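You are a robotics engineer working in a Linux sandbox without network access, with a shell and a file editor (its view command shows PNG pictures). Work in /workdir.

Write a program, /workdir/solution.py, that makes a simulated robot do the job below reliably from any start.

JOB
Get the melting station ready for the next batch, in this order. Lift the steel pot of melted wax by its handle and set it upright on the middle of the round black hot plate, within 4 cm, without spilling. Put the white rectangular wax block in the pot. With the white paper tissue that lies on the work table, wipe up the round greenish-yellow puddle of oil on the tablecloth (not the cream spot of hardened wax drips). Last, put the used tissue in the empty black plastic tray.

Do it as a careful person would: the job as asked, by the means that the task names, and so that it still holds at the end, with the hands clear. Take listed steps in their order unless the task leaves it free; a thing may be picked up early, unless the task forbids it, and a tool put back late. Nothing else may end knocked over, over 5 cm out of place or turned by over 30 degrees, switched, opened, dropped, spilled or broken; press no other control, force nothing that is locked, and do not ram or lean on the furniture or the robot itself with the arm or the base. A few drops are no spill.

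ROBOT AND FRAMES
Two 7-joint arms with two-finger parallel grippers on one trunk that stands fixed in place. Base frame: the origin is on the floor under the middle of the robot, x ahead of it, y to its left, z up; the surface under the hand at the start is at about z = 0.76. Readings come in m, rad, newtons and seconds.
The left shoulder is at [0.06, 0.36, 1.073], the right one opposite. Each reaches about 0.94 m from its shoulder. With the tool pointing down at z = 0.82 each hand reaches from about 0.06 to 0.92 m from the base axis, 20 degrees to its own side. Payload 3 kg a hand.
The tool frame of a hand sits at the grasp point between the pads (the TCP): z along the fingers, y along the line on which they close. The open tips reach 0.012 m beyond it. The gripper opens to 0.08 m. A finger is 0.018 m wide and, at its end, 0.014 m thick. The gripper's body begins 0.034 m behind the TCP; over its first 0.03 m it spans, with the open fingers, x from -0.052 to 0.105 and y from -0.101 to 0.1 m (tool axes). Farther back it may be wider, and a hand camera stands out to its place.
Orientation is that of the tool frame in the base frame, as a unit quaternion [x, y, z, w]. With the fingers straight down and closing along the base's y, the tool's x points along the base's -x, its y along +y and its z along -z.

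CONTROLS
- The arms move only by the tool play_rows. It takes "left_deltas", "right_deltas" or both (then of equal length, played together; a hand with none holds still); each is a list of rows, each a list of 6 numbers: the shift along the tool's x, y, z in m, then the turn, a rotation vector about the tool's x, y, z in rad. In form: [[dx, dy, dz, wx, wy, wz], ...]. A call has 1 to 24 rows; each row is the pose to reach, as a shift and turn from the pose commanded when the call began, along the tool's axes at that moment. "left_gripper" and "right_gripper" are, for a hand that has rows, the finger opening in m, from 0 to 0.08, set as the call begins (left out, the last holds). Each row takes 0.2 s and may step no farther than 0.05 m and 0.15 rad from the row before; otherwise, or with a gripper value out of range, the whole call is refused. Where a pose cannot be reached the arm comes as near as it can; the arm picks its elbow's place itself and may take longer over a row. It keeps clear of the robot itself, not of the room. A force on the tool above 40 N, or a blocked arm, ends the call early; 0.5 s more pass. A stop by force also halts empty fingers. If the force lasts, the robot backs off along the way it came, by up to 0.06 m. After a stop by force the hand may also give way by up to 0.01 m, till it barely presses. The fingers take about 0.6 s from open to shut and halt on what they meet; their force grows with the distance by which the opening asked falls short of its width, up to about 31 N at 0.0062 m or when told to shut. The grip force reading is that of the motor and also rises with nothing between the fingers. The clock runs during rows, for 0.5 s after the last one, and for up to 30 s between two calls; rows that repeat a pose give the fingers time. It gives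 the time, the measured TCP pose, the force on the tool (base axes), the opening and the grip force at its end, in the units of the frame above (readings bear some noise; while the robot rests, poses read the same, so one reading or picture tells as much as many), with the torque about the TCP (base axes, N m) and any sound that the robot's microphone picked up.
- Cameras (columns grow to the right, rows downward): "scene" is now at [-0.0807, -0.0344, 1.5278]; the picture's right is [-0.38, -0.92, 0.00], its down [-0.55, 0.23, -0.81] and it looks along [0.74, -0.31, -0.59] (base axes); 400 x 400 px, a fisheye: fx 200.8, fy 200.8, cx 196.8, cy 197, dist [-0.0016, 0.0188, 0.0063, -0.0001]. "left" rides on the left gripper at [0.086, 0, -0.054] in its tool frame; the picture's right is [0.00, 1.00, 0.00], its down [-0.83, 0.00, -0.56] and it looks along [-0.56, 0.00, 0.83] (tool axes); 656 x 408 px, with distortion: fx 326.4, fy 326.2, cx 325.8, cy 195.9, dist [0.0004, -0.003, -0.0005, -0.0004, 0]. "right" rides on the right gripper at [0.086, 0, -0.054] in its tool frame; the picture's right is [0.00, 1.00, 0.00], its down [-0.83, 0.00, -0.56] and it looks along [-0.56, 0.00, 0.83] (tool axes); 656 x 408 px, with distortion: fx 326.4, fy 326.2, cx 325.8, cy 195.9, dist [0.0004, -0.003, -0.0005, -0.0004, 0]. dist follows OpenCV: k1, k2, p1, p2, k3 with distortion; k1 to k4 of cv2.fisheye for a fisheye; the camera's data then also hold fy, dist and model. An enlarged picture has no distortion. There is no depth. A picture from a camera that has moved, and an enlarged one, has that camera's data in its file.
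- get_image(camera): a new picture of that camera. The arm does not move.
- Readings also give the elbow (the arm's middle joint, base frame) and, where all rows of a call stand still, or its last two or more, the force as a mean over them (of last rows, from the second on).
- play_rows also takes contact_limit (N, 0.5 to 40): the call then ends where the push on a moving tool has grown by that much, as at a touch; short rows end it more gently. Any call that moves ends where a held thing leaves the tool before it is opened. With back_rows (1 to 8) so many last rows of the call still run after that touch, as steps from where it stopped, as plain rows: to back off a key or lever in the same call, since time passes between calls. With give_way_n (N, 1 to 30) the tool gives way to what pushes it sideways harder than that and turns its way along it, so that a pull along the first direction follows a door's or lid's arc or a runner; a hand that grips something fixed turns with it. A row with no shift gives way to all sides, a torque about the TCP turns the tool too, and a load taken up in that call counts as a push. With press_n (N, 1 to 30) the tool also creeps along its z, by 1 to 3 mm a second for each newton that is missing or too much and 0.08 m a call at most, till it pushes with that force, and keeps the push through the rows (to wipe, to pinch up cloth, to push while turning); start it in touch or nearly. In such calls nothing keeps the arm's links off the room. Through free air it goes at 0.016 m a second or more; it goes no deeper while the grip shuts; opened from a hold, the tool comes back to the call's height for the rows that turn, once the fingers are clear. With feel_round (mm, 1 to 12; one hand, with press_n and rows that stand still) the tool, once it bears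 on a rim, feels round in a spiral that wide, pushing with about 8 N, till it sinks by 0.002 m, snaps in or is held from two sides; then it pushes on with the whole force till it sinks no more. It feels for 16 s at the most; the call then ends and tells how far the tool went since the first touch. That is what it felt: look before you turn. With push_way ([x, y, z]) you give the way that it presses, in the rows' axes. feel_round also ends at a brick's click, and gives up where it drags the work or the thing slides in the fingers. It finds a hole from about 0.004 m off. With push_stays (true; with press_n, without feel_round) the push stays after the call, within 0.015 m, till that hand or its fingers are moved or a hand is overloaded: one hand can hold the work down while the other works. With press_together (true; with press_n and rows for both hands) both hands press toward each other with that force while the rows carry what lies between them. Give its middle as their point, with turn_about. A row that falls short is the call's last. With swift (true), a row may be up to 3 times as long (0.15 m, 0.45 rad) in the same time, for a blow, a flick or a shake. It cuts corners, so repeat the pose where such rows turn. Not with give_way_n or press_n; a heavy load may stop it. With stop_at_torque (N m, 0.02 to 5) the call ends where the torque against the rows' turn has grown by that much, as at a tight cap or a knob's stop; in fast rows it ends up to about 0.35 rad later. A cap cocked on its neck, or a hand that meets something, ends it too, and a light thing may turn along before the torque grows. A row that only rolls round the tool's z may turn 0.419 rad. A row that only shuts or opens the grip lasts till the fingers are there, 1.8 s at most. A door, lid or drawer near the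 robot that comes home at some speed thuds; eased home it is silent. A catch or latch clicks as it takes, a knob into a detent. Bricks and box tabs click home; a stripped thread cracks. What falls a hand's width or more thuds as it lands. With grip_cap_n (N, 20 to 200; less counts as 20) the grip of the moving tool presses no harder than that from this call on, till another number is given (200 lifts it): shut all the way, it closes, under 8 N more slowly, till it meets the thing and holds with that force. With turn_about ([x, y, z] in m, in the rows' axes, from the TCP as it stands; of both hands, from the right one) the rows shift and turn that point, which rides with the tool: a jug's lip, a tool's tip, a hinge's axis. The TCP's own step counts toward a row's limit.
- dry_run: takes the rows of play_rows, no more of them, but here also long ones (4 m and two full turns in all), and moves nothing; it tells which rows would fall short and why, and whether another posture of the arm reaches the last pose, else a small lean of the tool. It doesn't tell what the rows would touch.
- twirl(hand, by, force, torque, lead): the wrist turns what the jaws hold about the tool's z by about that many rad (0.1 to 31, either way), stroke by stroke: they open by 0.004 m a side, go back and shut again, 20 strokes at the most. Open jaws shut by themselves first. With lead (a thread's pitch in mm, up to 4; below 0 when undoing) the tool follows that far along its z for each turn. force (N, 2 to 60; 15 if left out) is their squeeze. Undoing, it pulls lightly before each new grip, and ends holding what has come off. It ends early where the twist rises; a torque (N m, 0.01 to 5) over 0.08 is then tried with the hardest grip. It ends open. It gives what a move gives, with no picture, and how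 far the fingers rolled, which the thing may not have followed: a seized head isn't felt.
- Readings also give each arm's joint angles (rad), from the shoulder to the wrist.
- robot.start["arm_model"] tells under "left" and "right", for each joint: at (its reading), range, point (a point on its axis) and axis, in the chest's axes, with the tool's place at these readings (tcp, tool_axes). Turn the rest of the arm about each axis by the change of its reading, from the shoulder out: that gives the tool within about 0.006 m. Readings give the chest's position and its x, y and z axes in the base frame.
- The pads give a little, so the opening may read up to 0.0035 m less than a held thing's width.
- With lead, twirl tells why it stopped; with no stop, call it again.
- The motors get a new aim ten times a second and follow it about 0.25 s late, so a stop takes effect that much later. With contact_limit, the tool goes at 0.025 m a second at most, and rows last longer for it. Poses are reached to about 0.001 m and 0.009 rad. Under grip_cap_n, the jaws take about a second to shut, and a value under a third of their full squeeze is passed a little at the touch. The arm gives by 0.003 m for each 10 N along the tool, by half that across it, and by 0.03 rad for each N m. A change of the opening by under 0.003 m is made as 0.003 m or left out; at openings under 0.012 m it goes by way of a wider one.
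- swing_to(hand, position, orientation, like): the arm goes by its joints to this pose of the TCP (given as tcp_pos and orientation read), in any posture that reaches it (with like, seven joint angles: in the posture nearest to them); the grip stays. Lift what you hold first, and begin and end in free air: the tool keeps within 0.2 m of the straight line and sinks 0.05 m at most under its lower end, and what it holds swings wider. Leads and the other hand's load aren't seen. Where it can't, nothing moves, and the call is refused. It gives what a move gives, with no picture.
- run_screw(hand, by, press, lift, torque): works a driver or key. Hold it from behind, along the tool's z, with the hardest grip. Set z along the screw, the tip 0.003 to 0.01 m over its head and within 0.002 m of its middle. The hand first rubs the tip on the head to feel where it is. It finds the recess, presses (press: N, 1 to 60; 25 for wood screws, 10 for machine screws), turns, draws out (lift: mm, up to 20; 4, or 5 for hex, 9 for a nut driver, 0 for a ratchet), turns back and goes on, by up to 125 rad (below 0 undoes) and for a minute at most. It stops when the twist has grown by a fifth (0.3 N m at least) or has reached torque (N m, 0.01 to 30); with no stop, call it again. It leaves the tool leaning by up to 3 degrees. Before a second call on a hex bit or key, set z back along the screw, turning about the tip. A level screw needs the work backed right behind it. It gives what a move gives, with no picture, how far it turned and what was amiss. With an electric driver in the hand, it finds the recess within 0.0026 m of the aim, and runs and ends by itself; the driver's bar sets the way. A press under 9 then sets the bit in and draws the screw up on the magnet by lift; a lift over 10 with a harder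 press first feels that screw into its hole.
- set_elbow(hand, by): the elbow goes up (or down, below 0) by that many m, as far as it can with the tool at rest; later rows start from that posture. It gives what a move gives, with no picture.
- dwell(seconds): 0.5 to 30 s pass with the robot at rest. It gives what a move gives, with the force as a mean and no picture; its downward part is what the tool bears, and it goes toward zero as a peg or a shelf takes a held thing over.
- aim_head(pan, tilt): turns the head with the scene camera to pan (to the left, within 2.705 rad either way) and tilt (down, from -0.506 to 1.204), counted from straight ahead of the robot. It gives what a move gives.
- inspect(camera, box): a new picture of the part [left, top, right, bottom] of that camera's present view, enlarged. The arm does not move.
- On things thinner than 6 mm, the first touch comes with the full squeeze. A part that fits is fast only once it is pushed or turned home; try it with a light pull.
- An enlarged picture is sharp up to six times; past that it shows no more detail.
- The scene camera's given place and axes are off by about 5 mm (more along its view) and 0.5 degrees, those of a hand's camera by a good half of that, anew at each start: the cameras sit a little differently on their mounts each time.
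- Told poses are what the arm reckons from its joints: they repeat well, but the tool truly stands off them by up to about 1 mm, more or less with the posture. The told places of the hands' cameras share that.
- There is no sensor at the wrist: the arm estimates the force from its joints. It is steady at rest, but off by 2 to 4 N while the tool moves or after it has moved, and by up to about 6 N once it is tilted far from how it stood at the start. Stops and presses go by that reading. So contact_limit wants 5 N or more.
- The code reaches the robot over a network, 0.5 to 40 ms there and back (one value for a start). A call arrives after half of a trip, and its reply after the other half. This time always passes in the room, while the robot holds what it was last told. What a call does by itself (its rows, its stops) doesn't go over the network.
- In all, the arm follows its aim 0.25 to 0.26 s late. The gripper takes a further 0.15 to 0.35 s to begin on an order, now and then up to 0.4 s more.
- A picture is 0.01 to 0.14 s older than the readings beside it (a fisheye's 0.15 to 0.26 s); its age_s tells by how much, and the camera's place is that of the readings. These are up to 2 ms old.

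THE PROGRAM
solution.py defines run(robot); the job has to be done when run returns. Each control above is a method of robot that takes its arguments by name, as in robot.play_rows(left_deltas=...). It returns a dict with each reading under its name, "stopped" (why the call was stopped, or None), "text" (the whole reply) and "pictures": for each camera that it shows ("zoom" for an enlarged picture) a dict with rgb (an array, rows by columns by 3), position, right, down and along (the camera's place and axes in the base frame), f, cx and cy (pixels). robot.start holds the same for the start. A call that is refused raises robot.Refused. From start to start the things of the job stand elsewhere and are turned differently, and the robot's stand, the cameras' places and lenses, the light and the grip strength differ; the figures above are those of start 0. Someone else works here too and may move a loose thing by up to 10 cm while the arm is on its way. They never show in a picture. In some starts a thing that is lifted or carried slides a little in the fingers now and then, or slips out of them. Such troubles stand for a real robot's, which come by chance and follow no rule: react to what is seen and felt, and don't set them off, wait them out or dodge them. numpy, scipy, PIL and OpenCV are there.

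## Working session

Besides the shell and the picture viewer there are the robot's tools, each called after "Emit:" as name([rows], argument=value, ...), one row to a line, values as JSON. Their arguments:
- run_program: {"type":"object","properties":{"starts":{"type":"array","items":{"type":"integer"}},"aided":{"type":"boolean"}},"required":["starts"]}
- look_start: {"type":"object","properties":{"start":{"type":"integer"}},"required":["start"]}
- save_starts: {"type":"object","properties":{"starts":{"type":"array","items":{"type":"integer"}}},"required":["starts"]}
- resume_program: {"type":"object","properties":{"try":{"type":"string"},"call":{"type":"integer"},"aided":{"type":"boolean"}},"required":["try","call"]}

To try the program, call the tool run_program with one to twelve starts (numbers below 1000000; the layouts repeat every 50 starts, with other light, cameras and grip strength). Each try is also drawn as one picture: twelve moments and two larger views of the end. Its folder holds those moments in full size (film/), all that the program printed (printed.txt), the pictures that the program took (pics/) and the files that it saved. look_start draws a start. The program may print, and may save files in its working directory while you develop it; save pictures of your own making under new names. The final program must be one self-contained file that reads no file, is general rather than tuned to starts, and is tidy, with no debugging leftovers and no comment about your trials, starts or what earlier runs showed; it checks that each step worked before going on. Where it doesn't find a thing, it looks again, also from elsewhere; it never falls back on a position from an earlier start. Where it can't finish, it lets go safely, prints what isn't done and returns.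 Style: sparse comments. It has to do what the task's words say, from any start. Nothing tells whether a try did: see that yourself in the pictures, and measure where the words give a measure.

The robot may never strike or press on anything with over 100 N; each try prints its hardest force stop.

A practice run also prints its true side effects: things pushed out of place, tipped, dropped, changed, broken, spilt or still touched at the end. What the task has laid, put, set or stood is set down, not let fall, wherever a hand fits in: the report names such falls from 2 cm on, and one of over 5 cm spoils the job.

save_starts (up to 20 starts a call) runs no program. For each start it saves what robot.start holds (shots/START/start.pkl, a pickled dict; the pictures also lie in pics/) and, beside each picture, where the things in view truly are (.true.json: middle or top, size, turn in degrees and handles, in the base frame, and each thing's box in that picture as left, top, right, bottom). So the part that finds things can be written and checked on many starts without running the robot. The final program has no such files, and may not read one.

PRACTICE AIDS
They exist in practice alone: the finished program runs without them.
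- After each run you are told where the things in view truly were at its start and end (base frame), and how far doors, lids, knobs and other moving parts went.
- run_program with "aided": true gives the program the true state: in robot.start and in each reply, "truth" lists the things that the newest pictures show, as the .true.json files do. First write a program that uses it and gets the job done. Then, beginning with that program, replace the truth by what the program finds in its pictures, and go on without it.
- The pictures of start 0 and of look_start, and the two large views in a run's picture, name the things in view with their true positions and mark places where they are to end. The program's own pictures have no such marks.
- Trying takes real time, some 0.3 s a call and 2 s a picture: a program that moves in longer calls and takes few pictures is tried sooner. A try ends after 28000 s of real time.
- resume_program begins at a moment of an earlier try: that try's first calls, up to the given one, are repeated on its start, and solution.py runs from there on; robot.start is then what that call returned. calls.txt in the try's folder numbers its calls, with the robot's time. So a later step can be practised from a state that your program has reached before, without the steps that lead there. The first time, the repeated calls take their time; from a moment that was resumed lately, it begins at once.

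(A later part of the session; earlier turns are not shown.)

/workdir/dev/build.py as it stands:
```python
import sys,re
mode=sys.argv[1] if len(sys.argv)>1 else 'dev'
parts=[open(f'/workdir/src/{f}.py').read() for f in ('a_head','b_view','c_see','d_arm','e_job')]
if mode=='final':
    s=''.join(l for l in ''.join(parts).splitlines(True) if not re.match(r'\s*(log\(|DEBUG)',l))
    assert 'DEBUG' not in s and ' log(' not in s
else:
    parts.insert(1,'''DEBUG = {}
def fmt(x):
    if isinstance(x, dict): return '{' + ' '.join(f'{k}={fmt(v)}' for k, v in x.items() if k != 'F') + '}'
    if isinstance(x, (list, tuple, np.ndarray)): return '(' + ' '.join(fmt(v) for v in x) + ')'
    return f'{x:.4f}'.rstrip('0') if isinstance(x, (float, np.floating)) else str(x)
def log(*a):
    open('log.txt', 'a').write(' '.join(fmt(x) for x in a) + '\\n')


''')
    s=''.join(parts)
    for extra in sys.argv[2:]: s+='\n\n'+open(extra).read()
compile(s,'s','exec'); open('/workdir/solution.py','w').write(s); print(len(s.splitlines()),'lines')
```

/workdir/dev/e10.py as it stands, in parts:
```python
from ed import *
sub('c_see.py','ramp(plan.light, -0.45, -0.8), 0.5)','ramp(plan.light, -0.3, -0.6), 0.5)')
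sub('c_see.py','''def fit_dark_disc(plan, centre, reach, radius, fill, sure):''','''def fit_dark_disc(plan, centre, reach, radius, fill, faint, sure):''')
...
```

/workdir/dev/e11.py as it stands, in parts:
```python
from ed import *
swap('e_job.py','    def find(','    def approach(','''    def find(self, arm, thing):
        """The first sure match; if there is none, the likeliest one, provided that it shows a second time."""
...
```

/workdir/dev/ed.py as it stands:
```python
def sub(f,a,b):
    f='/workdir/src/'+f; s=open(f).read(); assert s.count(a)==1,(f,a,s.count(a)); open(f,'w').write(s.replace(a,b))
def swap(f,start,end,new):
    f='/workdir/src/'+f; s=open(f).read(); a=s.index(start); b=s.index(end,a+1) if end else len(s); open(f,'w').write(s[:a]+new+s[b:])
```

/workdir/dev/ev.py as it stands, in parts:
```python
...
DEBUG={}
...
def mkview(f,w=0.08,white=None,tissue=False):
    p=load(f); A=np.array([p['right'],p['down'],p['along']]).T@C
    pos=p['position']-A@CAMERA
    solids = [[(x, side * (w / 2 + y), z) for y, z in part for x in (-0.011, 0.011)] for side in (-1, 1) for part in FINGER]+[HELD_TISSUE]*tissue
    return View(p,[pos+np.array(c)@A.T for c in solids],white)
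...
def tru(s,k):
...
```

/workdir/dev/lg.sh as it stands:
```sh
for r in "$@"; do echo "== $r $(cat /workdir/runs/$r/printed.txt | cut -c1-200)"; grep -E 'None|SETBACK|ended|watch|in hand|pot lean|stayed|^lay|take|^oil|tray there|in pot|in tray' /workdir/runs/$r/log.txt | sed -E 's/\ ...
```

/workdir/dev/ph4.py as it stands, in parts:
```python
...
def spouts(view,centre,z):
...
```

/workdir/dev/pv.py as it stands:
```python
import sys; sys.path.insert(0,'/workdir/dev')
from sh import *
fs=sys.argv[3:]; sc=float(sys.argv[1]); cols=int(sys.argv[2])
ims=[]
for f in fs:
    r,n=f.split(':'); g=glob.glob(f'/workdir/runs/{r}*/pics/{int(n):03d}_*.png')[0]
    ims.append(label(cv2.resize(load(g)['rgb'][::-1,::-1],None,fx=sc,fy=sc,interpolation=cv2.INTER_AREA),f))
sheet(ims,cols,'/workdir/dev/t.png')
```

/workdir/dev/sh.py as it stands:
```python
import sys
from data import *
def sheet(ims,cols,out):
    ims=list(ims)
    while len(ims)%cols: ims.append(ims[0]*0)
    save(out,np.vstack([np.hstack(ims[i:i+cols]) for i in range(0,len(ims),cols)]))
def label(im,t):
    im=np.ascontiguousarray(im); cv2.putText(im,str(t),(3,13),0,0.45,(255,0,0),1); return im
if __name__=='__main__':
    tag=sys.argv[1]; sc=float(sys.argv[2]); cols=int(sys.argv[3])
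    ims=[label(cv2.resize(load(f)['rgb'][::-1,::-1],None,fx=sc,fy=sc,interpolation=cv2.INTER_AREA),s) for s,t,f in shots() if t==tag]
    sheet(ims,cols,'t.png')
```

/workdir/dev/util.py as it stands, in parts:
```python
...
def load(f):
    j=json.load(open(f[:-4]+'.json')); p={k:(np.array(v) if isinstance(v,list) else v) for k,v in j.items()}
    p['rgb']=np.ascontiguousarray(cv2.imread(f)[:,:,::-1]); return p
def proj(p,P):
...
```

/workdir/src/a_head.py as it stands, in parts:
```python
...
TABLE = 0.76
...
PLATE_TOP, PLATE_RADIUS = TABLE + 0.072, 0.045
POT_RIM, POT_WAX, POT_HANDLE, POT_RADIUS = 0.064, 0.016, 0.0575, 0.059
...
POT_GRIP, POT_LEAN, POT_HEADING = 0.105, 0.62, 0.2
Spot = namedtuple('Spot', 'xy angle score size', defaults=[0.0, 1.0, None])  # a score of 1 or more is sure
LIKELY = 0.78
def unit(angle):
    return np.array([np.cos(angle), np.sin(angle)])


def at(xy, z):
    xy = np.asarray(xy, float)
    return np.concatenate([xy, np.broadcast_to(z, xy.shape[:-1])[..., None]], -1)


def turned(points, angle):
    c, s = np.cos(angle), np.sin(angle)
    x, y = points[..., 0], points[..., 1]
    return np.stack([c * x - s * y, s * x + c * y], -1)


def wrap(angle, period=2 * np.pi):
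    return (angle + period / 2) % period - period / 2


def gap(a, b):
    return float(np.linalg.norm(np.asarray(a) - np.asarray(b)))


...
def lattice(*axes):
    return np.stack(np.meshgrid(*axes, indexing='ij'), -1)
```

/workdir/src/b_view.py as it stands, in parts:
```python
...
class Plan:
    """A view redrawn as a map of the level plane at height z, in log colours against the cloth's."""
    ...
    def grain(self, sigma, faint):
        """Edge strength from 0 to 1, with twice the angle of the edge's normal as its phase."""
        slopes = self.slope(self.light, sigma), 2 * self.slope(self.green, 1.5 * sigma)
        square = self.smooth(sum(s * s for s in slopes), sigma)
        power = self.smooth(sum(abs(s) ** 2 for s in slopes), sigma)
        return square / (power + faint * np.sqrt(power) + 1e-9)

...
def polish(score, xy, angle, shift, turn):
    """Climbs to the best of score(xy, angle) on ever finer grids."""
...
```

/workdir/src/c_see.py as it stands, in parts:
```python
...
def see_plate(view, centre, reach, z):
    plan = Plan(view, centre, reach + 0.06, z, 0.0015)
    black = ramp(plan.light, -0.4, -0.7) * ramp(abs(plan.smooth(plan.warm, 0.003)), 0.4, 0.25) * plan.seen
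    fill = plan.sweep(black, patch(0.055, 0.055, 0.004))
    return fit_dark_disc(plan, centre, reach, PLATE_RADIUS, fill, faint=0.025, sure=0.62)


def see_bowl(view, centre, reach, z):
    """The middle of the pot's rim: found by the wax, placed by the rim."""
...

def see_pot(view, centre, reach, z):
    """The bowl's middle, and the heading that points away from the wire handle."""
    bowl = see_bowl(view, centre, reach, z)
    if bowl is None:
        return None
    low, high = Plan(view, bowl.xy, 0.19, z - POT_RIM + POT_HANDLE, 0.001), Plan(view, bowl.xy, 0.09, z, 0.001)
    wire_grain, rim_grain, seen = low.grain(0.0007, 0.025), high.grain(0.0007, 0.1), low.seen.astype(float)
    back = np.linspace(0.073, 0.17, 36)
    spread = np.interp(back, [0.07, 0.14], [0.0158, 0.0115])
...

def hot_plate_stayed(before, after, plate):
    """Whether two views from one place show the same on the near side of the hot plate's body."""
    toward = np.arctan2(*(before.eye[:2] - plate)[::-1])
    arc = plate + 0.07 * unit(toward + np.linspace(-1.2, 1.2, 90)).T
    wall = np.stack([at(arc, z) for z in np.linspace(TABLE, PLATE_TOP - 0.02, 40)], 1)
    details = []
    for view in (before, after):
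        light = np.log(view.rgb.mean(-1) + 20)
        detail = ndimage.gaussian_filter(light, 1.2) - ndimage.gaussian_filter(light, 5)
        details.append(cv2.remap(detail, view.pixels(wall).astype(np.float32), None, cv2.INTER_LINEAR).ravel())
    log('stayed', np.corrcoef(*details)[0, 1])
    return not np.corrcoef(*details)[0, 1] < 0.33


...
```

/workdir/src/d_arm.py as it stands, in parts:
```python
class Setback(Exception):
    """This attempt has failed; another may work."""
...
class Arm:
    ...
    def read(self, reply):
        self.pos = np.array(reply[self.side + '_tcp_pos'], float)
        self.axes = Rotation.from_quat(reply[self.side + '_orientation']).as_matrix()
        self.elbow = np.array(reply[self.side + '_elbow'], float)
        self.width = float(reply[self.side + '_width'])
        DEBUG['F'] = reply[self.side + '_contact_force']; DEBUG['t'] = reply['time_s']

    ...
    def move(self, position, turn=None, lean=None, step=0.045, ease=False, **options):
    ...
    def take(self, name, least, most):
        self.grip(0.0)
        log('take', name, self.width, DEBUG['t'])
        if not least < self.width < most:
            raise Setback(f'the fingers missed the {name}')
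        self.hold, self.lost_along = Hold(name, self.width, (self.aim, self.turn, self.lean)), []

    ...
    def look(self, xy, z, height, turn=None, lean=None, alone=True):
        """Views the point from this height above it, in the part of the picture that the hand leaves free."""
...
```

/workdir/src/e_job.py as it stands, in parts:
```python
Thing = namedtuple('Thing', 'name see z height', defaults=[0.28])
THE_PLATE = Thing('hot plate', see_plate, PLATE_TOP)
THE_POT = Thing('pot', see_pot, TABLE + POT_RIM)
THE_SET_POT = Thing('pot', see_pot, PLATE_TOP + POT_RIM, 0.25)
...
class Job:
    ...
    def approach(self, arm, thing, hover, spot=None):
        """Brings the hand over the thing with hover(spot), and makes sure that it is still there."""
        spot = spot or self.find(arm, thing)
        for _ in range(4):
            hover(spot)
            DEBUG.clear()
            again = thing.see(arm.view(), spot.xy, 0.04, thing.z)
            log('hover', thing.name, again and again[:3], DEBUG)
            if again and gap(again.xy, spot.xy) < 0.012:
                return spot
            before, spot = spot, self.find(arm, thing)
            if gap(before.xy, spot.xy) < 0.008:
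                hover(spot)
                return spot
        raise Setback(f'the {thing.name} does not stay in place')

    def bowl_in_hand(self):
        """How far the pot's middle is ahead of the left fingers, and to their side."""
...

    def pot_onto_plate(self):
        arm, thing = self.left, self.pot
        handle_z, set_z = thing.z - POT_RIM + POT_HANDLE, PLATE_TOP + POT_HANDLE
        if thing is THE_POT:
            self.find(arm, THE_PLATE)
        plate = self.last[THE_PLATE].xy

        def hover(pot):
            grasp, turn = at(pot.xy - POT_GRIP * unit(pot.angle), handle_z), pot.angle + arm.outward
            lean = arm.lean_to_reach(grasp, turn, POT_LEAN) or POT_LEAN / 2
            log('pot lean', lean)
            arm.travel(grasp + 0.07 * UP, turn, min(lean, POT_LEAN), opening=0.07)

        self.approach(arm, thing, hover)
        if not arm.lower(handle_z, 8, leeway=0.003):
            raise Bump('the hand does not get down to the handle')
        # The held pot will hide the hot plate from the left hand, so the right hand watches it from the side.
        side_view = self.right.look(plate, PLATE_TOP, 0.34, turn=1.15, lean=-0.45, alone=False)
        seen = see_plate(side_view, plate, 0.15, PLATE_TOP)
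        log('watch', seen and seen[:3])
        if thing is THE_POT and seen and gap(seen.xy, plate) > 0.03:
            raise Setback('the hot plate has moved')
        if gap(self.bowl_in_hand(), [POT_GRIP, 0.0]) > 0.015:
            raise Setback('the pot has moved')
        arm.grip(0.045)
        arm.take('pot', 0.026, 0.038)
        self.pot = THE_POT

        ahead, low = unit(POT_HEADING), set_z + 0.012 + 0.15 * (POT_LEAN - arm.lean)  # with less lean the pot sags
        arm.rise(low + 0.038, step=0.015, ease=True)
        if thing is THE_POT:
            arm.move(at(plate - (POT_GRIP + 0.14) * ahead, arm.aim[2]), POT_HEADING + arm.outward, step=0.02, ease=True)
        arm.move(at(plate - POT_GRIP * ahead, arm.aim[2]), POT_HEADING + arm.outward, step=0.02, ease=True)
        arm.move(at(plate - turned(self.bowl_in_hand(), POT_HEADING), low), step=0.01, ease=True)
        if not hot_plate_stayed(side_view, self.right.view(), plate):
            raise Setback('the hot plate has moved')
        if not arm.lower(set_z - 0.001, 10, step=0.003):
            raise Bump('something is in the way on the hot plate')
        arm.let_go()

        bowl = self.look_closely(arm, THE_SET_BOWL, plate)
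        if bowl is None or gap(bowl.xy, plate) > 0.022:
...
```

```bash
cd /workdir/dev; cp -r ../src ../dev/src_033; cat > m1.py <<'E'
from ed import *
swap('c_see.py','def see_pot(','def hot_plate_stayed','''def square_to_spouts(plan, bowl):
    """The pot's heading, give or take a half turn, from the slanting flanks of its two spouts."""
    off = np.tile(np.linspace(-0.36, 0.36, 18), 2)
    around = off + np.repeat([np.pi / 2, -np.pi / 2], 18)
    flanks = (np.linspace(0.058, 0.068, 6)[:, None] / np.cos(0.5 - abs(off)))[..., None] * unit(around).T
    angles = np.arange(-np.pi / 2, np.pi / 2, 0.03)[:, None, None]
    edges = plan.take(plan.grain(0.001, 0.03), bowl + turned(flanks, angles)) * np.exp(-2j * (angles + around))
    DEBUG['spout'] = (edges.imag * np.sign(off)).mean((1, 2)).max()
    return angles[(edges.imag * np.sign(off)).mean((1, 2)).argmax()].item()


def see_pot(view, centre, reach, z):
    """The bowl's middle, and the heading that points away from the wire handle."""
    bowl = see_bowl(view, centre, reach, z)
    if bowl is None:
        return None
    low, high = Plan(view, bowl.xy, 0.19, z - POT_RIM + POT_HANDLE, 0.001), Plan(view, bowl.xy, 0.09, z, 0.001)
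    wire_grain, rim_grain, seen = low.grain(0.0007, 0.025), high.grain(0.0007, 0.1), low.seen.astype(float)
    round_part = np.concatenate([np.linspace(-1, 1, 20), np.pi + np.linspace(-1, 1, 20)])
    rims = np.concatenate([r * unit(round_part).T for r in (POT_RADIUS, POT_RADIUS + 0.008)])

    def handle(places, angles, nearest):
        back = np.arange(nearest, 0.17, 0.0025)
        spread = np.interp(back, [0.07, 0.14], [0.0158, 0.0115])
        wires = np.array([np.c_[-back, k * spread + d] for k in (-1, 1) for d in (-0.0017, 0.0017, -0.007, 0.007)])
        points = places[:, None] + turned(wires, angles[:, None])
        edges = -(low.take(wire_grain, points) * np.exp(-2j * angles[:, None])).real
        edges = edges.sum(-1) / np.maximum(low.take(seen, points).sum(-1), 14)
        each = edges.reshape(-1, 2, 4) @ [0.5, 0.5, -0.25, -0.25]  # a wire's two edges, and none beside it
        return (each.mean(1) + each.min(1)) / 2

    def whole(places, angles):
        edges = high.take(rim_grain, places + turned(rims, angles)) * np.exp(-2j * (angles + np.tile(round_part, 2)))
        return handle(places, angles, 0.073) + edges.real.mean(1)

    either_way = square_to_spouts(high, bowl.xy) + np.add.outer([0, np.pi], np.arange(-0.24, 0.24, 0.012)).ravel()
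    angles, aside = lattice(either_way, np.arange(-0.0075, 0.008, 0.0015)).reshape(-1, 2).T
    places = bowl.xy + aside[:, None] * unit(angles + np.pi / 2).T
    scores = handle(places[:, None], angles[:, None], 0.093) / 0.2  # beyond the short hook opposite the handle
    best = scores.argmax()
    DEBUG['second'] = scores[abs(wrap(angles - angles[best])) > 1].max()
    if scores[best] < LIKELY:
        return Spot(bowl.xy, 0.0, scores[best])
    return Spot(*polish(whole, places[best], angles[best], 0.003, 0.03), scores[best])


''')
E
python m1.py
cat > ph5.py <<'E'
from ev import *
from multiprocessing import Pool
import pickle
old={}; old.update(DEBUG={},log=log)
for f in ('a_head','b_view','c_see'): exec(open(f'/workdir/dev/src_033/{f}.py').read(),old)
def one(r):
    s=int(r.split('start')[1]); fs=[f for f in sorted(glob.glob(r+'/pics/*left.png')) if '/000_' not in f]
    if len(fs)<5 or (s==171 and '030' in r): return []
    xy,a,_=tru(s,'pot'); pl=tru(s,'plate')[0]
    white=mkview(fs[0]).white; res=[]
    jobs=[(tag,f,xy,a,TABLE+POT_RIM) for tag,f in zip(('wide','close','hover'),fs[2:5])]
    if s==33: jobs=[('s33',f,xy,a,TABLE+POT_RIM) for f in fs[:13]]
    else:
      for f in fs[5:]:
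        p=load(f); uv=proj(p,[*pl,0.89])
        if abs(uv[0]-326)<50 and 40<uv[1]<200 and p['along'][2]<-0.8 and 1.1<p['position'][2]<1.17: jobs.append(('set',f,pl,0.2,PLATE_TOP+POT_RIM)); break
    for tag,f,c,a,z in jobs:
        v=mkview(f,0.07 if tag=='hover' else 0.08,white); DEBUG.clear()
        o=see_pot(v,c,0.12,z); 
        if o is None: continue
        q=old['see_pot'](v,c,0.12,z)
        g=lambda o:o.xy-POT_GRIP*unit(o.angle)
        res.append((tag,s,int(os.path.basename(f)[:3]),o.score,DEBUG['second'],DEBUG['spout'],wrap(o.angle-a),gap(o.xy,c)*1000,gap(g(o),g(q))*1000,q.score))
    return res
if __name__=='__main__':
    rs=[r for r in sorted(glob.glob('/workdir/runs/0[23]*_start*')) if int(os.path.basename(r)[:3]) in (25,26,29,30,31,32,33)]
    res=sum(Pool(8).map(one,rs),[]); pickle.dump(res,open('ph5.pkl','wb'))
    np.set_printoptions(precision=2,suppress=True,linewidth=150)
    print('start pic score second spout dangle dxy dold oldscore')
    for tag in ('wide','close','hover','set','s33'):
        A=np.array([r[1:] for r in res if r[0]==tag])
        print(tag,len(A))
        if tag=='s33': print(A); continue
        print(' med',np.median(A,0)[2:],'\n min',A.min(0)[2:],'\n max',A.max(0)[2:]); print(A[A[:,2].argsort()][:4])
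E
nproc; time python ph5.py
```

```text
2
start pic score second spout dangle dxy dold oldscore
wide 55
 med [2.04 0.4  0.28 0.   3.76 0.3  1.59] 
 min [ 0.17  0.    0.14 -3.06  0.38  0.    0.17] 
 max [  2.68   0.6    0.33   0.28   8.97 211.99   2.41]
[[ 34.     8.     0.17   0.     0.31   0.28   3.11   0.     0.19]
 [162.     8.     0.35   0.     0.3   -0.03   4.01   0.     0.17]
 [153.     8.     0.41   0.41   0.28   0.     4.99   4.54   1.02]
 [128.     8.     0.45   0.36   0.27   0.     1.87   3.38   1.4 ]]
close 53
 med [ 2.2   0.43  0.22 -0.    3.41  0.21  1.84] 
 min [ 1.03  0.08  0.16 -0.03  0.45  0.02  0.98] 
 max [2.83 1.05 0.24 0.03 6.35 3.84 2.34]
[[202.    11.     1.03   0.49   0.18  -0.     4.34   0.28   0.98]
 [126.    11.     1.09   0.32   0.22   0.01   6.35   0.06   1.07]
 [125.    11.     1.2    0.57   0.22  -0.     2.43   0.14   1.11]
 [ 39.    11.     1.33   0.32   0.16  -0.02   2.75   0.59   1.07]]
hover 55
 med [2.82 0.   0.19 0.   3.42 0.27 2.34] 
 min [ 1.83  0.    0.07 -0.04  0.15  0.02  1.72] 
 max [3.26 0.16 0.25 0.02 7.16 1.06 2.72]
[[ 32.    14.     1.83   0.     0.07  -0.     1.46   0.49   1.72]
 [211.    13.     2.06   0.     0.16  -0.04   6.71   0.67   2.04]
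 [173.    14.     2.18   0.     0.19   0.01   3.26   0.31   1.78]
 [126.    14.     2.25   0.     0.14   0.01   6.84   0.15   2.07]]
set 42
 med [ 2.16  0.32  0.15 -0.    5.32  0.3   2.06] 
 min [ 1.7   0.17  0.11 -0.04  0.26  0.05  1.61] 
 max [ 2.56  0.55  0.18  0.05 12.06  7.56  2.31]
[[150.    38.     1.7    0.4    0.16  -0.03   5.49   3.06   1.63]
 [129.    39.     1.83   0.33   0.15  -0.     1.48   0.26   1.82]
 [ 35.    39.     1.88   0.34   0.18  -0.01   4.01   0.36   1.8 ]
 [173.    39.     1.89   0.4    0.15  -0.02  11.45   0.15   1.61]]
s33 11
[[ 33.     4.     2.26   0.     0.22   0.01   4.76 209.18   0.25]
 [ 33.     8.     2.32   0.     0.24   0.01   4.74 209.7    0.23]
 [ 33.    11.     2.58   0.27   0.18   0.03   1.14 209.87   0.63]
 [ 33.    13.     2.65   0.11   0.3    0.02   2.1  209.88   0.7 ]
 [ 33.    15.     2.05   0.46   0.18   0.03   0.91 209.93   0.67]
 [ 33.    18.     1.96   0.16   0.22   0.05   7.13 211.1    0.71]
 [ 33.    20.     2.37   0.47   0.16   0.02   1.03 212.55   0.7 ]
 [ 33.    23.     1.43   0.68   0.14   0.04   7.94 210.45   0.41]
 [ 33.    25.     2.     0.4    0.17   0.03   1.04 208.87   0.62]
 [ 33.    28.     2.89   0.62   0.31   0.02   0.78 210.85   0.61]
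 [ 33.    30.     2.2    0.56   0.18   0.03   0.99 209.39   0.65]]
real	0m41.210s
user	1m15.820s
sys	0m3.736s
```

```bash
cd /workdir/dev; cat > q.py <<'E'
import pickle,numpy as np
np.set_printoptions(precision=2,suppress=True,linewidth=150)
res=pickle.load(open('ph5.pkl','rb'))
A=np.array([r[1:] for r in res if r[0]=='close']); print(A[(-A[:,3]).argsort()][:8]); print(A[(A[:,2]-A[:,3]).argsort()][:6])
A=np.array([r[1:] for r in res if r[0]=='wide']); print(A[abs(A[:,5])>0.1])
E
python q.py; ls -d ../runs/*start{202,126,125}
```

```text
[[ 38.    11.     2.23   1.05   0.19  -0.02   3.56   0.1    1.93]
 [159.    11.     2.29   0.9    0.2    0.     1.47   0.06   1.86]
 [174.    11.     1.83   0.75   0.22  -0.01   3.6    0.22   1.66]
 [152.    11.     1.9    0.67   0.19  -0.01   1.99   0.06   1.71]
 [ 35.    11.     2.41   0.64   0.23  -0.     4.19   3.84   1.97]
 [160.    11.     2.25   0.6    0.23   0.     3.79   0.24   2.11]
 [175.    11.     1.39   0.6    0.22  -0.01   0.45   0.17   1.2 ]
 [125.    11.     1.2    0.57   0.22  -0.     2.43   0.14   1.11]]
[[202.    11.     1.03   0.49   0.18  -0.     4.34   0.28   0.98]
 [125.    11.     1.2    0.57   0.22  -0.     2.43   0.14   1.11]
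 [126.    11.     1.09   0.32   0.22   0.01   6.35   0.06   1.07]
 [175.    11.     1.39   0.6    0.22  -0.01   0.45   0.17   1.2 ]
 [ 39.    11.     1.33   0.32   0.16  -0.02   2.75   0.59   1.07]
 [174.    11.     1.83   0.75   0.22  -0.01   3.6    0.22   1.66]]
[[204.     8.     0.8    0.22   0.27  -3.06   5.69 211.99   0.97]
 [ 34.     8.     0.17   0.     0.31   0.28   3.11   0.     0.19]
 [ 38.     8.     0.62   0.     0.31   0.12   1.15   0.     0.2 ]]
../runs/025_start125
../runs/025_start126
../runs/031_start202
```

```bash
cd /workdir/dev; python pv.py 0.8 2 033_start38:11 031_start202:11 025_start125:11 033_start33:11
```

```text
(no output)
```

View /workdir/dev/t.png

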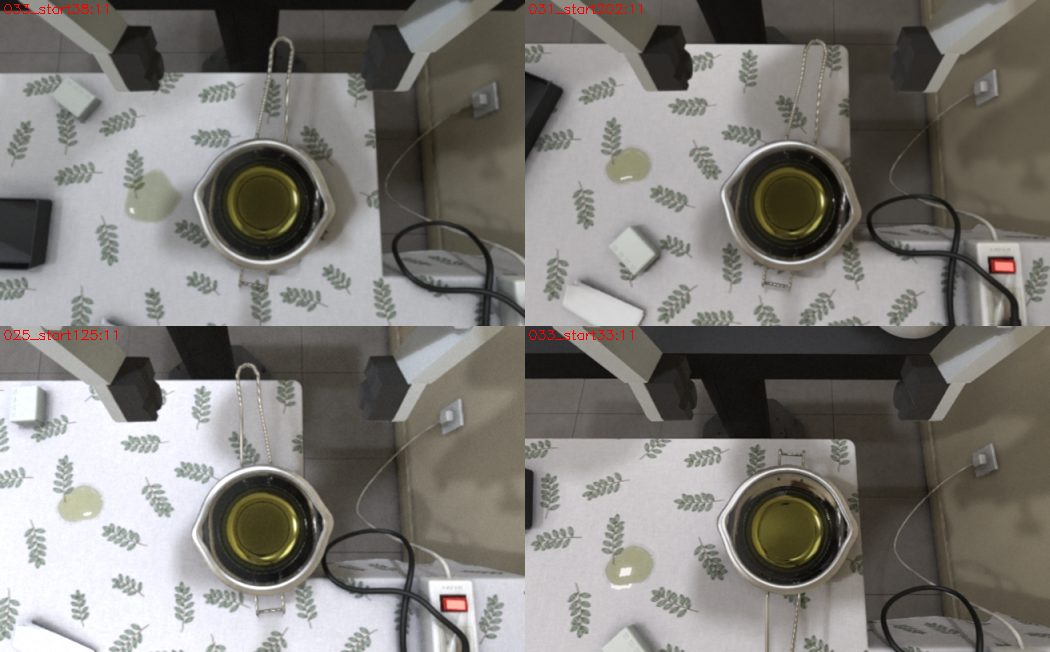

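```bash
cd /workdir/dev; cat > m2.py <<'E'
from ed import *
sub('c_see.py',"np.maximum(low.take(seen, points).sum(-1), 14)","np.maximum(low.take(seen, points).sum(-1), 20)")
sub('c_see.py',"0.093) / 0.2  #","0.093) / 0.18  #")
sub('e_job.py',"THE_POT = Thing('pot', see_pot, TABLE + POT_RIM)","THE_POT = Thing('pot', see_pot, TABLE + POT_RIM, 0.34)")
sub('e_job.py',"if again and gap(again.xy, spot.xy) < 0.012:","if again and again.score >= LIKELY and gap(again.xy, spot.xy) < 0.012:")
sub('e_job.py','''    def pot_onto_plate(self):
''','''    def watch_plate(self):
        """The held pot hides the hot plate from the left hand, so the right hand watches it from the side."""
        plate = self.last[THE_PLATE].xy
        view = self.right.look(plate, PLATE_TOP, 0.34, turn=1.15, lean=-0.45, alone=False)
        seen = see_plate(view, plate, 0.15, PLATE_TOP)
        log('watch', seen and seen[:3])
        if self.pot is THE_POT and seen and gap(seen.xy, plate) > 0.03:
            raise Setback('the hot plate has moved')
        return view

    def pot_onto_plate(self):
''')
swap('e_job.py',"        # The held pot will hide","        if gap(self.bowl_in_hand()",'''        turns_round = abs(arm.turn - arm.outward - POT_HEADING) > 0.8  # the right hand keeps away till that is done
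        side_view = None if turns_round else self.watch_plate()
''')
sub('e_job.py',"""step=0.02, ease=True)
        arm.move(at(plate - POT_GRIP * ahead""","""step=0.02, ease=True)
        side_view = side_view or self.watch_plate()
        arm.move(at(plate - POT_GRIP * ahead""")
E
python m2.py; python ph5.py | grep -v '^\[\[\|^ \['; cat > q.py <<'E'
import pickle,numpy as np
np.set_printoptions(precision=2,suppress=True,linewidth=150)
res=pickle.load(open('ph5.pkl','rb'))
A=np.array([r[1:] for r in res if r[0]=='wide']); print(A[A[:,2].argsort()][:14])
E
python q.py; cd ..; python dev/build.py dev
```

```text
start pic score second spout dangle dxy dold oldscore
wide 55
 med [2.2  0.38 0.28 0.   3.76 0.3  1.59] 
 min [ 0.19  0.    0.14 -3.06  0.38  0.    0.17] 
 max [  2.98   0.67   0.33   0.28   8.97 211.99   2.41]
close 53
 med [ 2.44  0.38  0.22 -0.    3.41  0.21  1.84] 
 min [ 1.14  0.06  0.16 -0.03  0.45  0.02  0.98] 
 max [3.14 0.83 0.24 0.03 6.35 3.84 2.34]
hover 55
 med [3.13 0.   0.19 0.   3.42 0.27 2.34] 
 min [ 2.03  0.    0.07 -0.04  0.15  0.02  1.72] 
 max [3.63 0.18 0.25 0.02 7.16 1.06 2.72]
set 42
 med [ 2.4   0.25  0.15 -0.    5.32  0.3   2.06] 
 min [ 1.89  0.13  0.11 -0.04  0.26  0.05  1.61] 
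 max [ 2.84  0.43  0.18  0.05 12.06  7.56  2.31]
s33 11
[[ 34.     8.     0.19   0.     0.31   0.28   3.11   0.     0.19]
 [162.     8.     0.38   0.     0.3   -0.03   4.01   0.     0.17]
 [153.     8.     0.46   0.4    0.27   0.     4.8    4.97   1.08]
 [153.     8.     0.46   0.32   0.28   0.     4.99   4.54   1.02]
 [128.     8.     0.51   0.28   0.27   0.     1.87   3.38   1.4 ]
 [158.     8.     0.51   0.17   0.32   0.     2.38   2.03   0.83]
 [158.     8.     0.52   0.2    0.31   0.     2.37   1.91   0.9 ]
 [161.     8.     0.54   0.26   0.27   0.     5.36   0.     0.76]
 [203.     8.     0.59   0.31   0.32   0.     5.08   0.76   1.05]
 [156.     8.     0.6    0.16   0.28   0.     3.86   0.     0.35]
 [161.     8.     0.62   0.43   0.27   0.     5.42   0.     0.73]
 [178.     8.     0.62   0.52   0.29   0.     5.85   1.25   1.62]
 [ 38.     8.     0.69   0.     0.31   0.12   1.15   0.     0.2 ]
 [ 30.     8.     0.72   0.34   0.28   0.     4.54   4.91   1.16]]
1024 lines
```

Emit:
run_program(starts=[83])

```text
start 83: the program ran to its end; ended at 211 s after 111 calls; force stops 0; side effects: none; picture: runs/036_start83/film.png
truly, at the start (base frame, m): melting pot middle [0.507, 0.146, 0.792], turned 86.0 degrees; hot plate top [0.83, 0.26, 0.832], turned -90.0 degrees; wax block middle [0.597, -0.032, 0.769], turned 43.0 degrees; paper tissue middle [0.681, -0.064, 0.767], its own corners [[0.685, -0.014, 0.766], [0.681, -0.014, 0.766], [0.681, -0.014, 0.767], [0.685, -0.015, 0.767]], 29% lying open; black plastic tray middle [0.433, -0.29, 0.772], turned 102.0 degrees; fringed coaster middle [0.718, -0.284, 0.762], turned -90.0 degrees; wicked tealight tin middle [0.767, -0.131, 0.77], turned 4.0 degrees; power strip switch middle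 [0.619, 0.412, 0.79], turned to 12.0 degrees (shut -12.0, open 12.0); wicked tealight tin middle [0.806, -0.131, 0.77], turned 17.0 degrees; wicked tealight tin middle [0.798, -0.093, 0.771], turned -157.0 degrees; hot plate cord middle [0.638, 0.357, 0.749]; glass votive candle middle [0.839, -0.28, 0.786], turned -84.0 degrees; wicked tealight tin middle [0.794, -0.053, 0.77], turned -57.0 degrees; hot plate plug middle [0.7, 0.413, 0.79], turned -90.0 degrees; power strip middle [0.663, 0.413, 0.774], turned -90.0 degrees; wicked tealight tin middle [0.775, -0.018, 0.77], turned 126.0 degrees
truly, at the end (base frame, m): melting pot middle [0.781, 0.251, 0.864], turned -78.0 degrees; hot plate top [0.83, 0.26, 0.832], turned -90.0 degrees; wax block middle [0.828, 0.257, 0.845], turned -6.0 degrees; paper tissue middle [0.429, -0.289, 0.766], its own corners [[0.451, -0.279, 0.765], [0.437, -0.285, 0.764], [0.423, -0.286, 0.764], [0.418, -0.27, 0.764]], 12% lying open; black plastic tray middle [0.433, -0.29, 0.772], turned 102.0 degrees; hot plate plug middle [0.7, 0.413, 0.79], turned -90.0 degrees; power strip middle [0.663, 0.413, 0.774], turned -90.0 degrees; hot plate cord middle [0.638, 0.357, 0.749]; empty tealight tin middle [0.775, 0.456, 0.868], turned -93.0 degrees; empty tealight tin middle [0.763, 0.452, 0.847], turned -74.0 degrees; empty tealight tin middle [0.753, 0.472, 0.84], turned -91.0 degrees; empty tealight tin middle [0.75, 0.496, 0.855], turned -90.0 degrees; empty tealight tin middle [0.749, 0.528, 0.87], turned -107.0 degrees; empty tealight tin middle [0.801, 0.445, 0.872], turned -80.0 degrees; empty tealight tin middle [0.786, 0.502, 0.86], turned 172.0 degrees; empty tealight tin middle [0.755, 0.518, 0.84], turned -80.0 degrees
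truly, parts that move: power strip switch turns from -12 (shut) to 12 (open) degrees: 12 at the start, 12 to 12 on the way, 12 at the end; heat dial turns from 0 (shut) to 180 (open) degrees: 0 at the start, 0 to 0 on the way, 0 at the end
```

```bash
cd /workdir; bash dev/lg.sh 036_start83; cat runs/036_start83/log.txt | head -24 | cut -c1-200
```

```text
== 036_start83 
pot lean 0.62;in hand 0.07 (0.0985 0.0033) ;take pot 0.0332 29.4;watch s=0.9301;in hand 0.0332 (0.0979 0.0007) ;stayed 0.9868;take wax block 0.0354 85.9;lay 0.;block in pot True pale=1664;oil 3367 u0;end 128.7 the force on the tool changed by as mu;take tissue 0.0022 132.2;oil 493 u0;oil 0 u0;tray there (1.1433 2.7288 2.5612);tissue in tray True wad=585;
wide left hot plate ((0.825 0.258) 0. 1.3519) {t=10.2 disc=1.3519}
close left hot plate ((0.8265 0.2618) 0. 1.3669) {disc=1.3669}
wide left pot ((0.4624 0.1476) 3.0843 2.9897) {t=13.8 wax=0.736 disc=1.5373 spout=0.2606 second=0.}
close left pot ((0.455 0.1505) 3.0753 2.3942) {wax=0.8298 disc=2.1848 spout=0.2386 second=0.9192}
pot lean 0.62
hover pot ((0.4601 0.1463) 3.0948 3.8745) {wax=0.3294 disc=2.04 spout=0.2893 second=0.}
in hand 0.07 (0.0985 0.0033) {wax=0.2639 disc=1.3246}
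take pot 0.0332 29.4
watch ((0.8244 0.2558) 0. 0.9301)
in hand 0.0332 (0.0979 0.0007) {wax=0.7481 disc=1.0789}
stayed 0.9868
  elbow left (0.26 0.4369 1.3198)
close left pot on the hot plate ((0.8254 0.2581) 0. 2.331) {wax=0.8219 disc=2.331}
wide left wax block ((0.5982 -0.0298) 0.7779 0.8555) {t=73.7 w0.036=0.8555}
close left wax block ((0.5941 -0.0308) 0.7554 1.4647) {w0.036=1.4647}
hover wax block ((0.5942 -0.0323) 0.7626 1.0422) {w0.036=1.0422}
take wax block 0.0354 85.9
lay (0.8254 0.2581 0.866) -3.2416 0.
hover pot on the hot plate ((0.8293 0.261) 0. 1.986) {wax=0.7861 disc=1.986}
laid (0.8253 0.2579 0.8657) 0.0354 (-3.6 -0.6 1.2)
close left pot on the hot plate ((0.8243 0.2595) 0. 1.9933) {wax=0.6097 disc=1.9933}
block in pot True {wax=0.6097 disc=1.9933 pale=1664}
  elbow left (0.0258 0.268 1.3849)
wide right oil puddle ((0.4985 -0.0529) 0. 1.9623) {t=105.8 p=((28.88 2.2041 1.9623 -0.3091 0.7801))}
```

View /workdir/runs/036_start83/film.png

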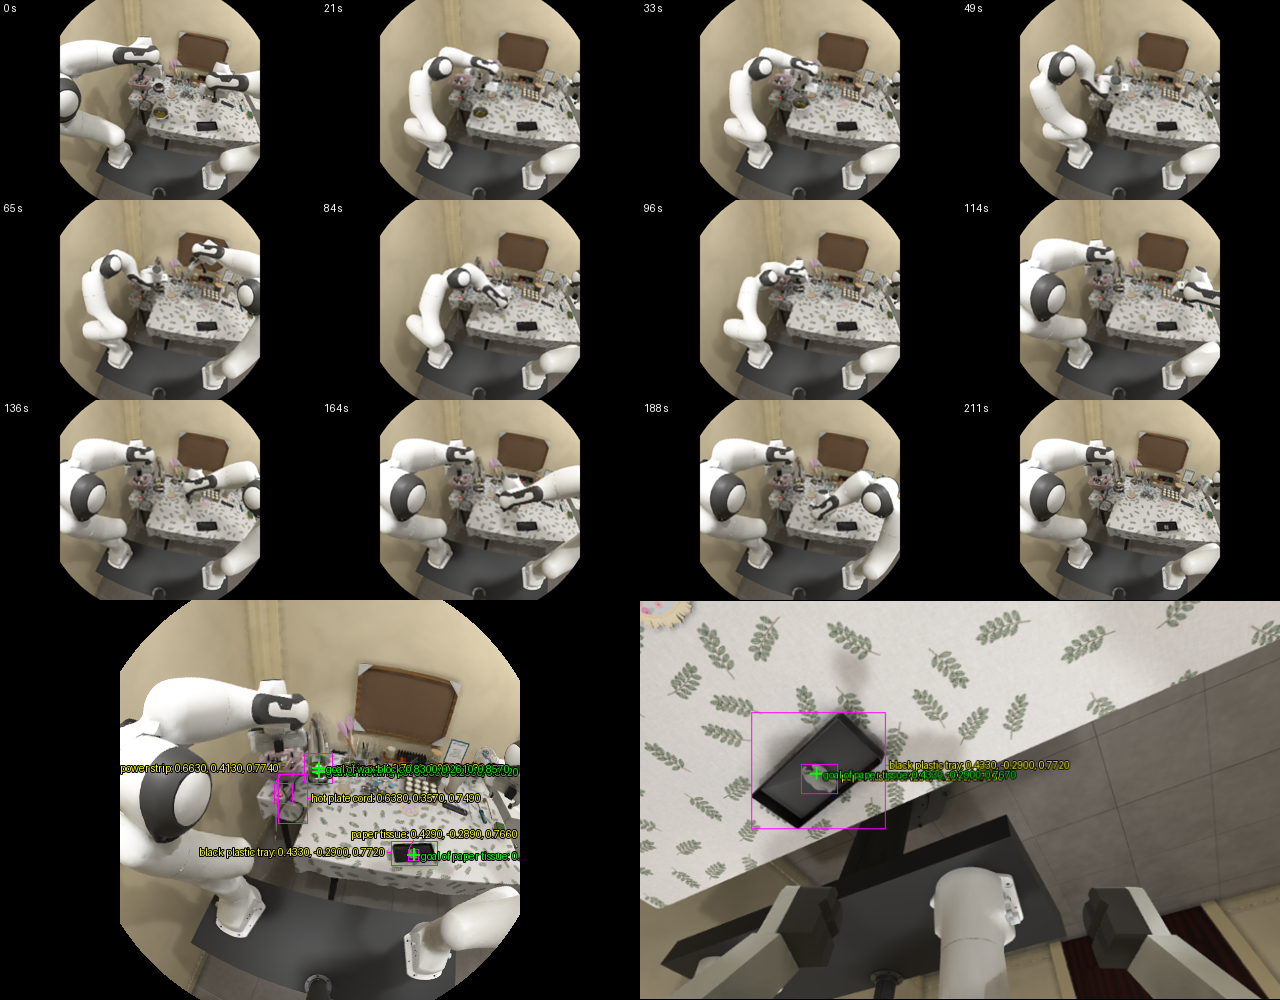

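```bash
cd /workdir; python - <<'E'
import pickle
s=pickle.load(open('shots/0/start.pkl','rb'))
m=s['arm_model']['left']
print(m['range'],m['at'])
E
cat dev/x5.py | head -50; cat dev/kin.py | head -60; grep -n "joint" runs/036_start83/calls.txt | head -3; head -c 1500 runs/036_start83/calls.txt
```

```text
[[-2.86234, 2.86234], [-1.72788, 1.72788], [-2.86234, 2.86234], [0.10472, 3.03687], [-2.86234, 2.86234], [-0.57596, 3.12414], [-3.64774, 2.07694]] [0.22305, 0.03386, 0.09634, 1.94063, -0.00279, 1.16815, 0.31974]
import os, re
_play = Arm.play
FAULTS = []
def play(self, poses, opening=None, may_end=False, **o):
    for f in FAULTS:
        k = self.hold and self.hold.name == f[0] and f[1](self, poses)
        if k:
            FAULTS.remove(f)
            _play(self, poses[:k], opening, may_end, **o)
            hold, self.hold = self.hold, None
            log('SETBACK-INJECT', hold.name, self.pos)
            self.grip(min(0.08, self.width + (0.012 if hold.name != 'tissue' else 0.02)))
            if self.pos[2] < 0.8: self.move(self.aim + 0.03 * UP)
            self.grip(0.0)
            self.hold = hold
            return _play(self, [(self.aim, self.turn, self.lean)], None, may_end)
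    return _play(self, poses, opening, may_end, **o)
Arm.play = play
def pot_lift(a, p):
    return next((i + 1 for i, q in enumerate(p) if q[0][2] > 0.8175 + 0.06), 0)
def across(share, skip=0):
    n = [skip]
    def f(a, p):
        if gap(p[-1][0][:2], a.aim[:2]) > 0.1 and a.aim[2] > 0.9:
            n[0] -= 1
            return max(1, int(len(p) * share)) if n[0] < 0 else 0
    return f
def in_stroke(skip, share):
    n = [skip]
    def f(a, p):
        if len(p) > 6 and p[len(p) // 2][0][2] < 0.78 and gap(p[-1][0][:2], p[0][0][:2]) > 0.03:
            n[0] -= 1
            return int(len(p) * share) if n[0] < 0 else 0
    return f
def to_tray(share):
    def f(a, p):
        return p[-1][0][1] < -0.28 and gap(p[-1][0][:2], a.aim[:2]) > 0.1 and max(1, int(len(p) * share))
    return f
def high(a, p):
    return p[-1][0][2] > 1.0 and len(p)
_run = run
def run(robot):
    m = re.search(r'start(\d+)', os.getcwd())
    k = int(m.group(1)) % 5 if m else int(robot.start['left_tcp_pos'][0] * 1e4) % 5
    log('SETBACK-PLAN', k, os.getcwd())
    FAULTS.extend([[('pot', pot_lift), ('tissue', in_stroke(1, 0.5))],
                   [('wax block', across(0.4)), ('tissue', across(0.5))],
                   [('wax block', across(0.55)), ('tissue', to_tray(0.5))],
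                   [('pot', pot_lift), ('tissue', high)],
                   [('tissue', in_stroke(3, 0.8)), ('tissue', to_tray(0.7))]][k])
from ev import *
import pickle
from scipy.optimize import least_squares
st=pickle.load(open('/workdir/shots/0/start.pkl','rb'))
def attitude(turn, lean): return Rotation.from_euler('ZY', [turn, lean]).as_matrix() @ DOWN
class K:
    def __init__(s,side):
        m=st['arm_model'][side]; s.m={k:np.array(v,float) for k,v in m.items()}; s.c=np.array(st['chest position'])
    def fk(s,q):
        m=s.m; R=np.eye(3); t=np.zeros(3); pts=[]
        for i in range(7):
            a=m['axis'][i]/np.linalg.norm(m['axis'][i]); Ri=Rotation.from_rotvec(a*(q[i]-m['at'][i])).as_matrix(); p=m['point'][i]
            pts.append(R@p+t+s.c); t=t+R@(p-Ri@p); R=R@Ri
        return R@m['tcp']+t+s.c,R@m['tool_axes'].T,np.array(pts)
    def ik(s,p,A,q0,fix=None):
        def f(q):
            x,R,_=s.fk(q); e=[*(x-p),*(0.3*Rotation.from_matrix(R@A.T).as_rotvec())]
            return e+([0.1*(q[fix[0]]-fix[1])] if fix else [])
        r=least_squares(f,q0,max_nfev=60); return r.x,np.linalg.norm(r.fun)
if __name__=='__main__':
    k=K('left'); q=np.array([-1.77,-0.532,2.351,2.779,-0.086,-0.572,-2.478]); x,R,pts=k.fk(q); print(x,pts[3])
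    p=np.array([0.464,0.147,0.8175]); A=attitude(-np.pi-0.17,0.62)
    for sg in (1,-1):
        qq=q.copy()
        for q5 in np.arange(0,2.9,0.3)*sg:
            qq,e=k.ik(p,A,qq,(4,q5)); print(round(q5,1),qq.round(2),k.fk(qq)[2][3].round(2),round(e,4))
1 4.9 s play_rows
2 10.2 s play_rows
3 10.3 s get_image
4 12.2 s play_rows
5 12.2 s get_image
6 13.8 s play_rows
7 13.8 s get_image
8 16.1 s play_rows
9 16.1 s get_image
10 21.4 s play_rows
11 22.3 s play_rows
12 22.3 s get_image
13 25.8 s play_rows
14 25.8 s get_image
15 27.7 s play_rows
16 29.4 s play_rows
17 32.7 s play_rows
18 38.1 s play_rows
19 43.4 s play_rows
20 48.7 s play_rows
21 50.3 s play_rows
22 54.2 s play_rows
23 54.2 s get_image
24 57.3 s play_rows
25 57.3 s get_image
26 59.3 s play_rows
27 59.3 s get_image
28 60.9 s play_rows
29 63.5 s play_rows
30 64.6 s play_rows
31 65.8 s play_rows
32 69.8 s play_rows
33 71.0 s play_rows
34 72.3 s set_elbow
35 72.3 s get_image
36 73.7 s play_rows
37 73.7 s get_image
38 77.0 s play_rows
39 77.0 s get_image
40 79.3 s play_rows
41 80.4 s play_rows
42 80.4 s get_image
43 83.9 s play_rows
44 85.9 s play_rows
45 87.4 s play_rows
46 90.2 s play_rows
47 90.3 s get_image
48 94.5 s play_rows
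49 96.0 s play_rows
50 97.1 s play_rows
51 98.4 s play_rows
52 99.7 s play_rows
53 99.7 s get_image
54 101.9 s play_rows
55 102.9 s set_elbow
56 105.8 s play_rows
57 105.8 s get_image
58 107.8 s play_rows
59 107.8 s get_image
60 110.4 s play_rows
61 110.4 s get_image
62 113.7 s play_rows
63 113.7 s get_image
64 116.2 s play_rows
65 116.2 s get_image
66 120.1 s play_rows
67 120.1 s get_image
68 122.1 s play_rows
69 123.4 s play_rows
70 123.4 s get_image
71 126.2 s play_rows
72 128.7 s play_rows
73 129.4 s play_rows
74 132.2 s play_rows
75 133.5 
```

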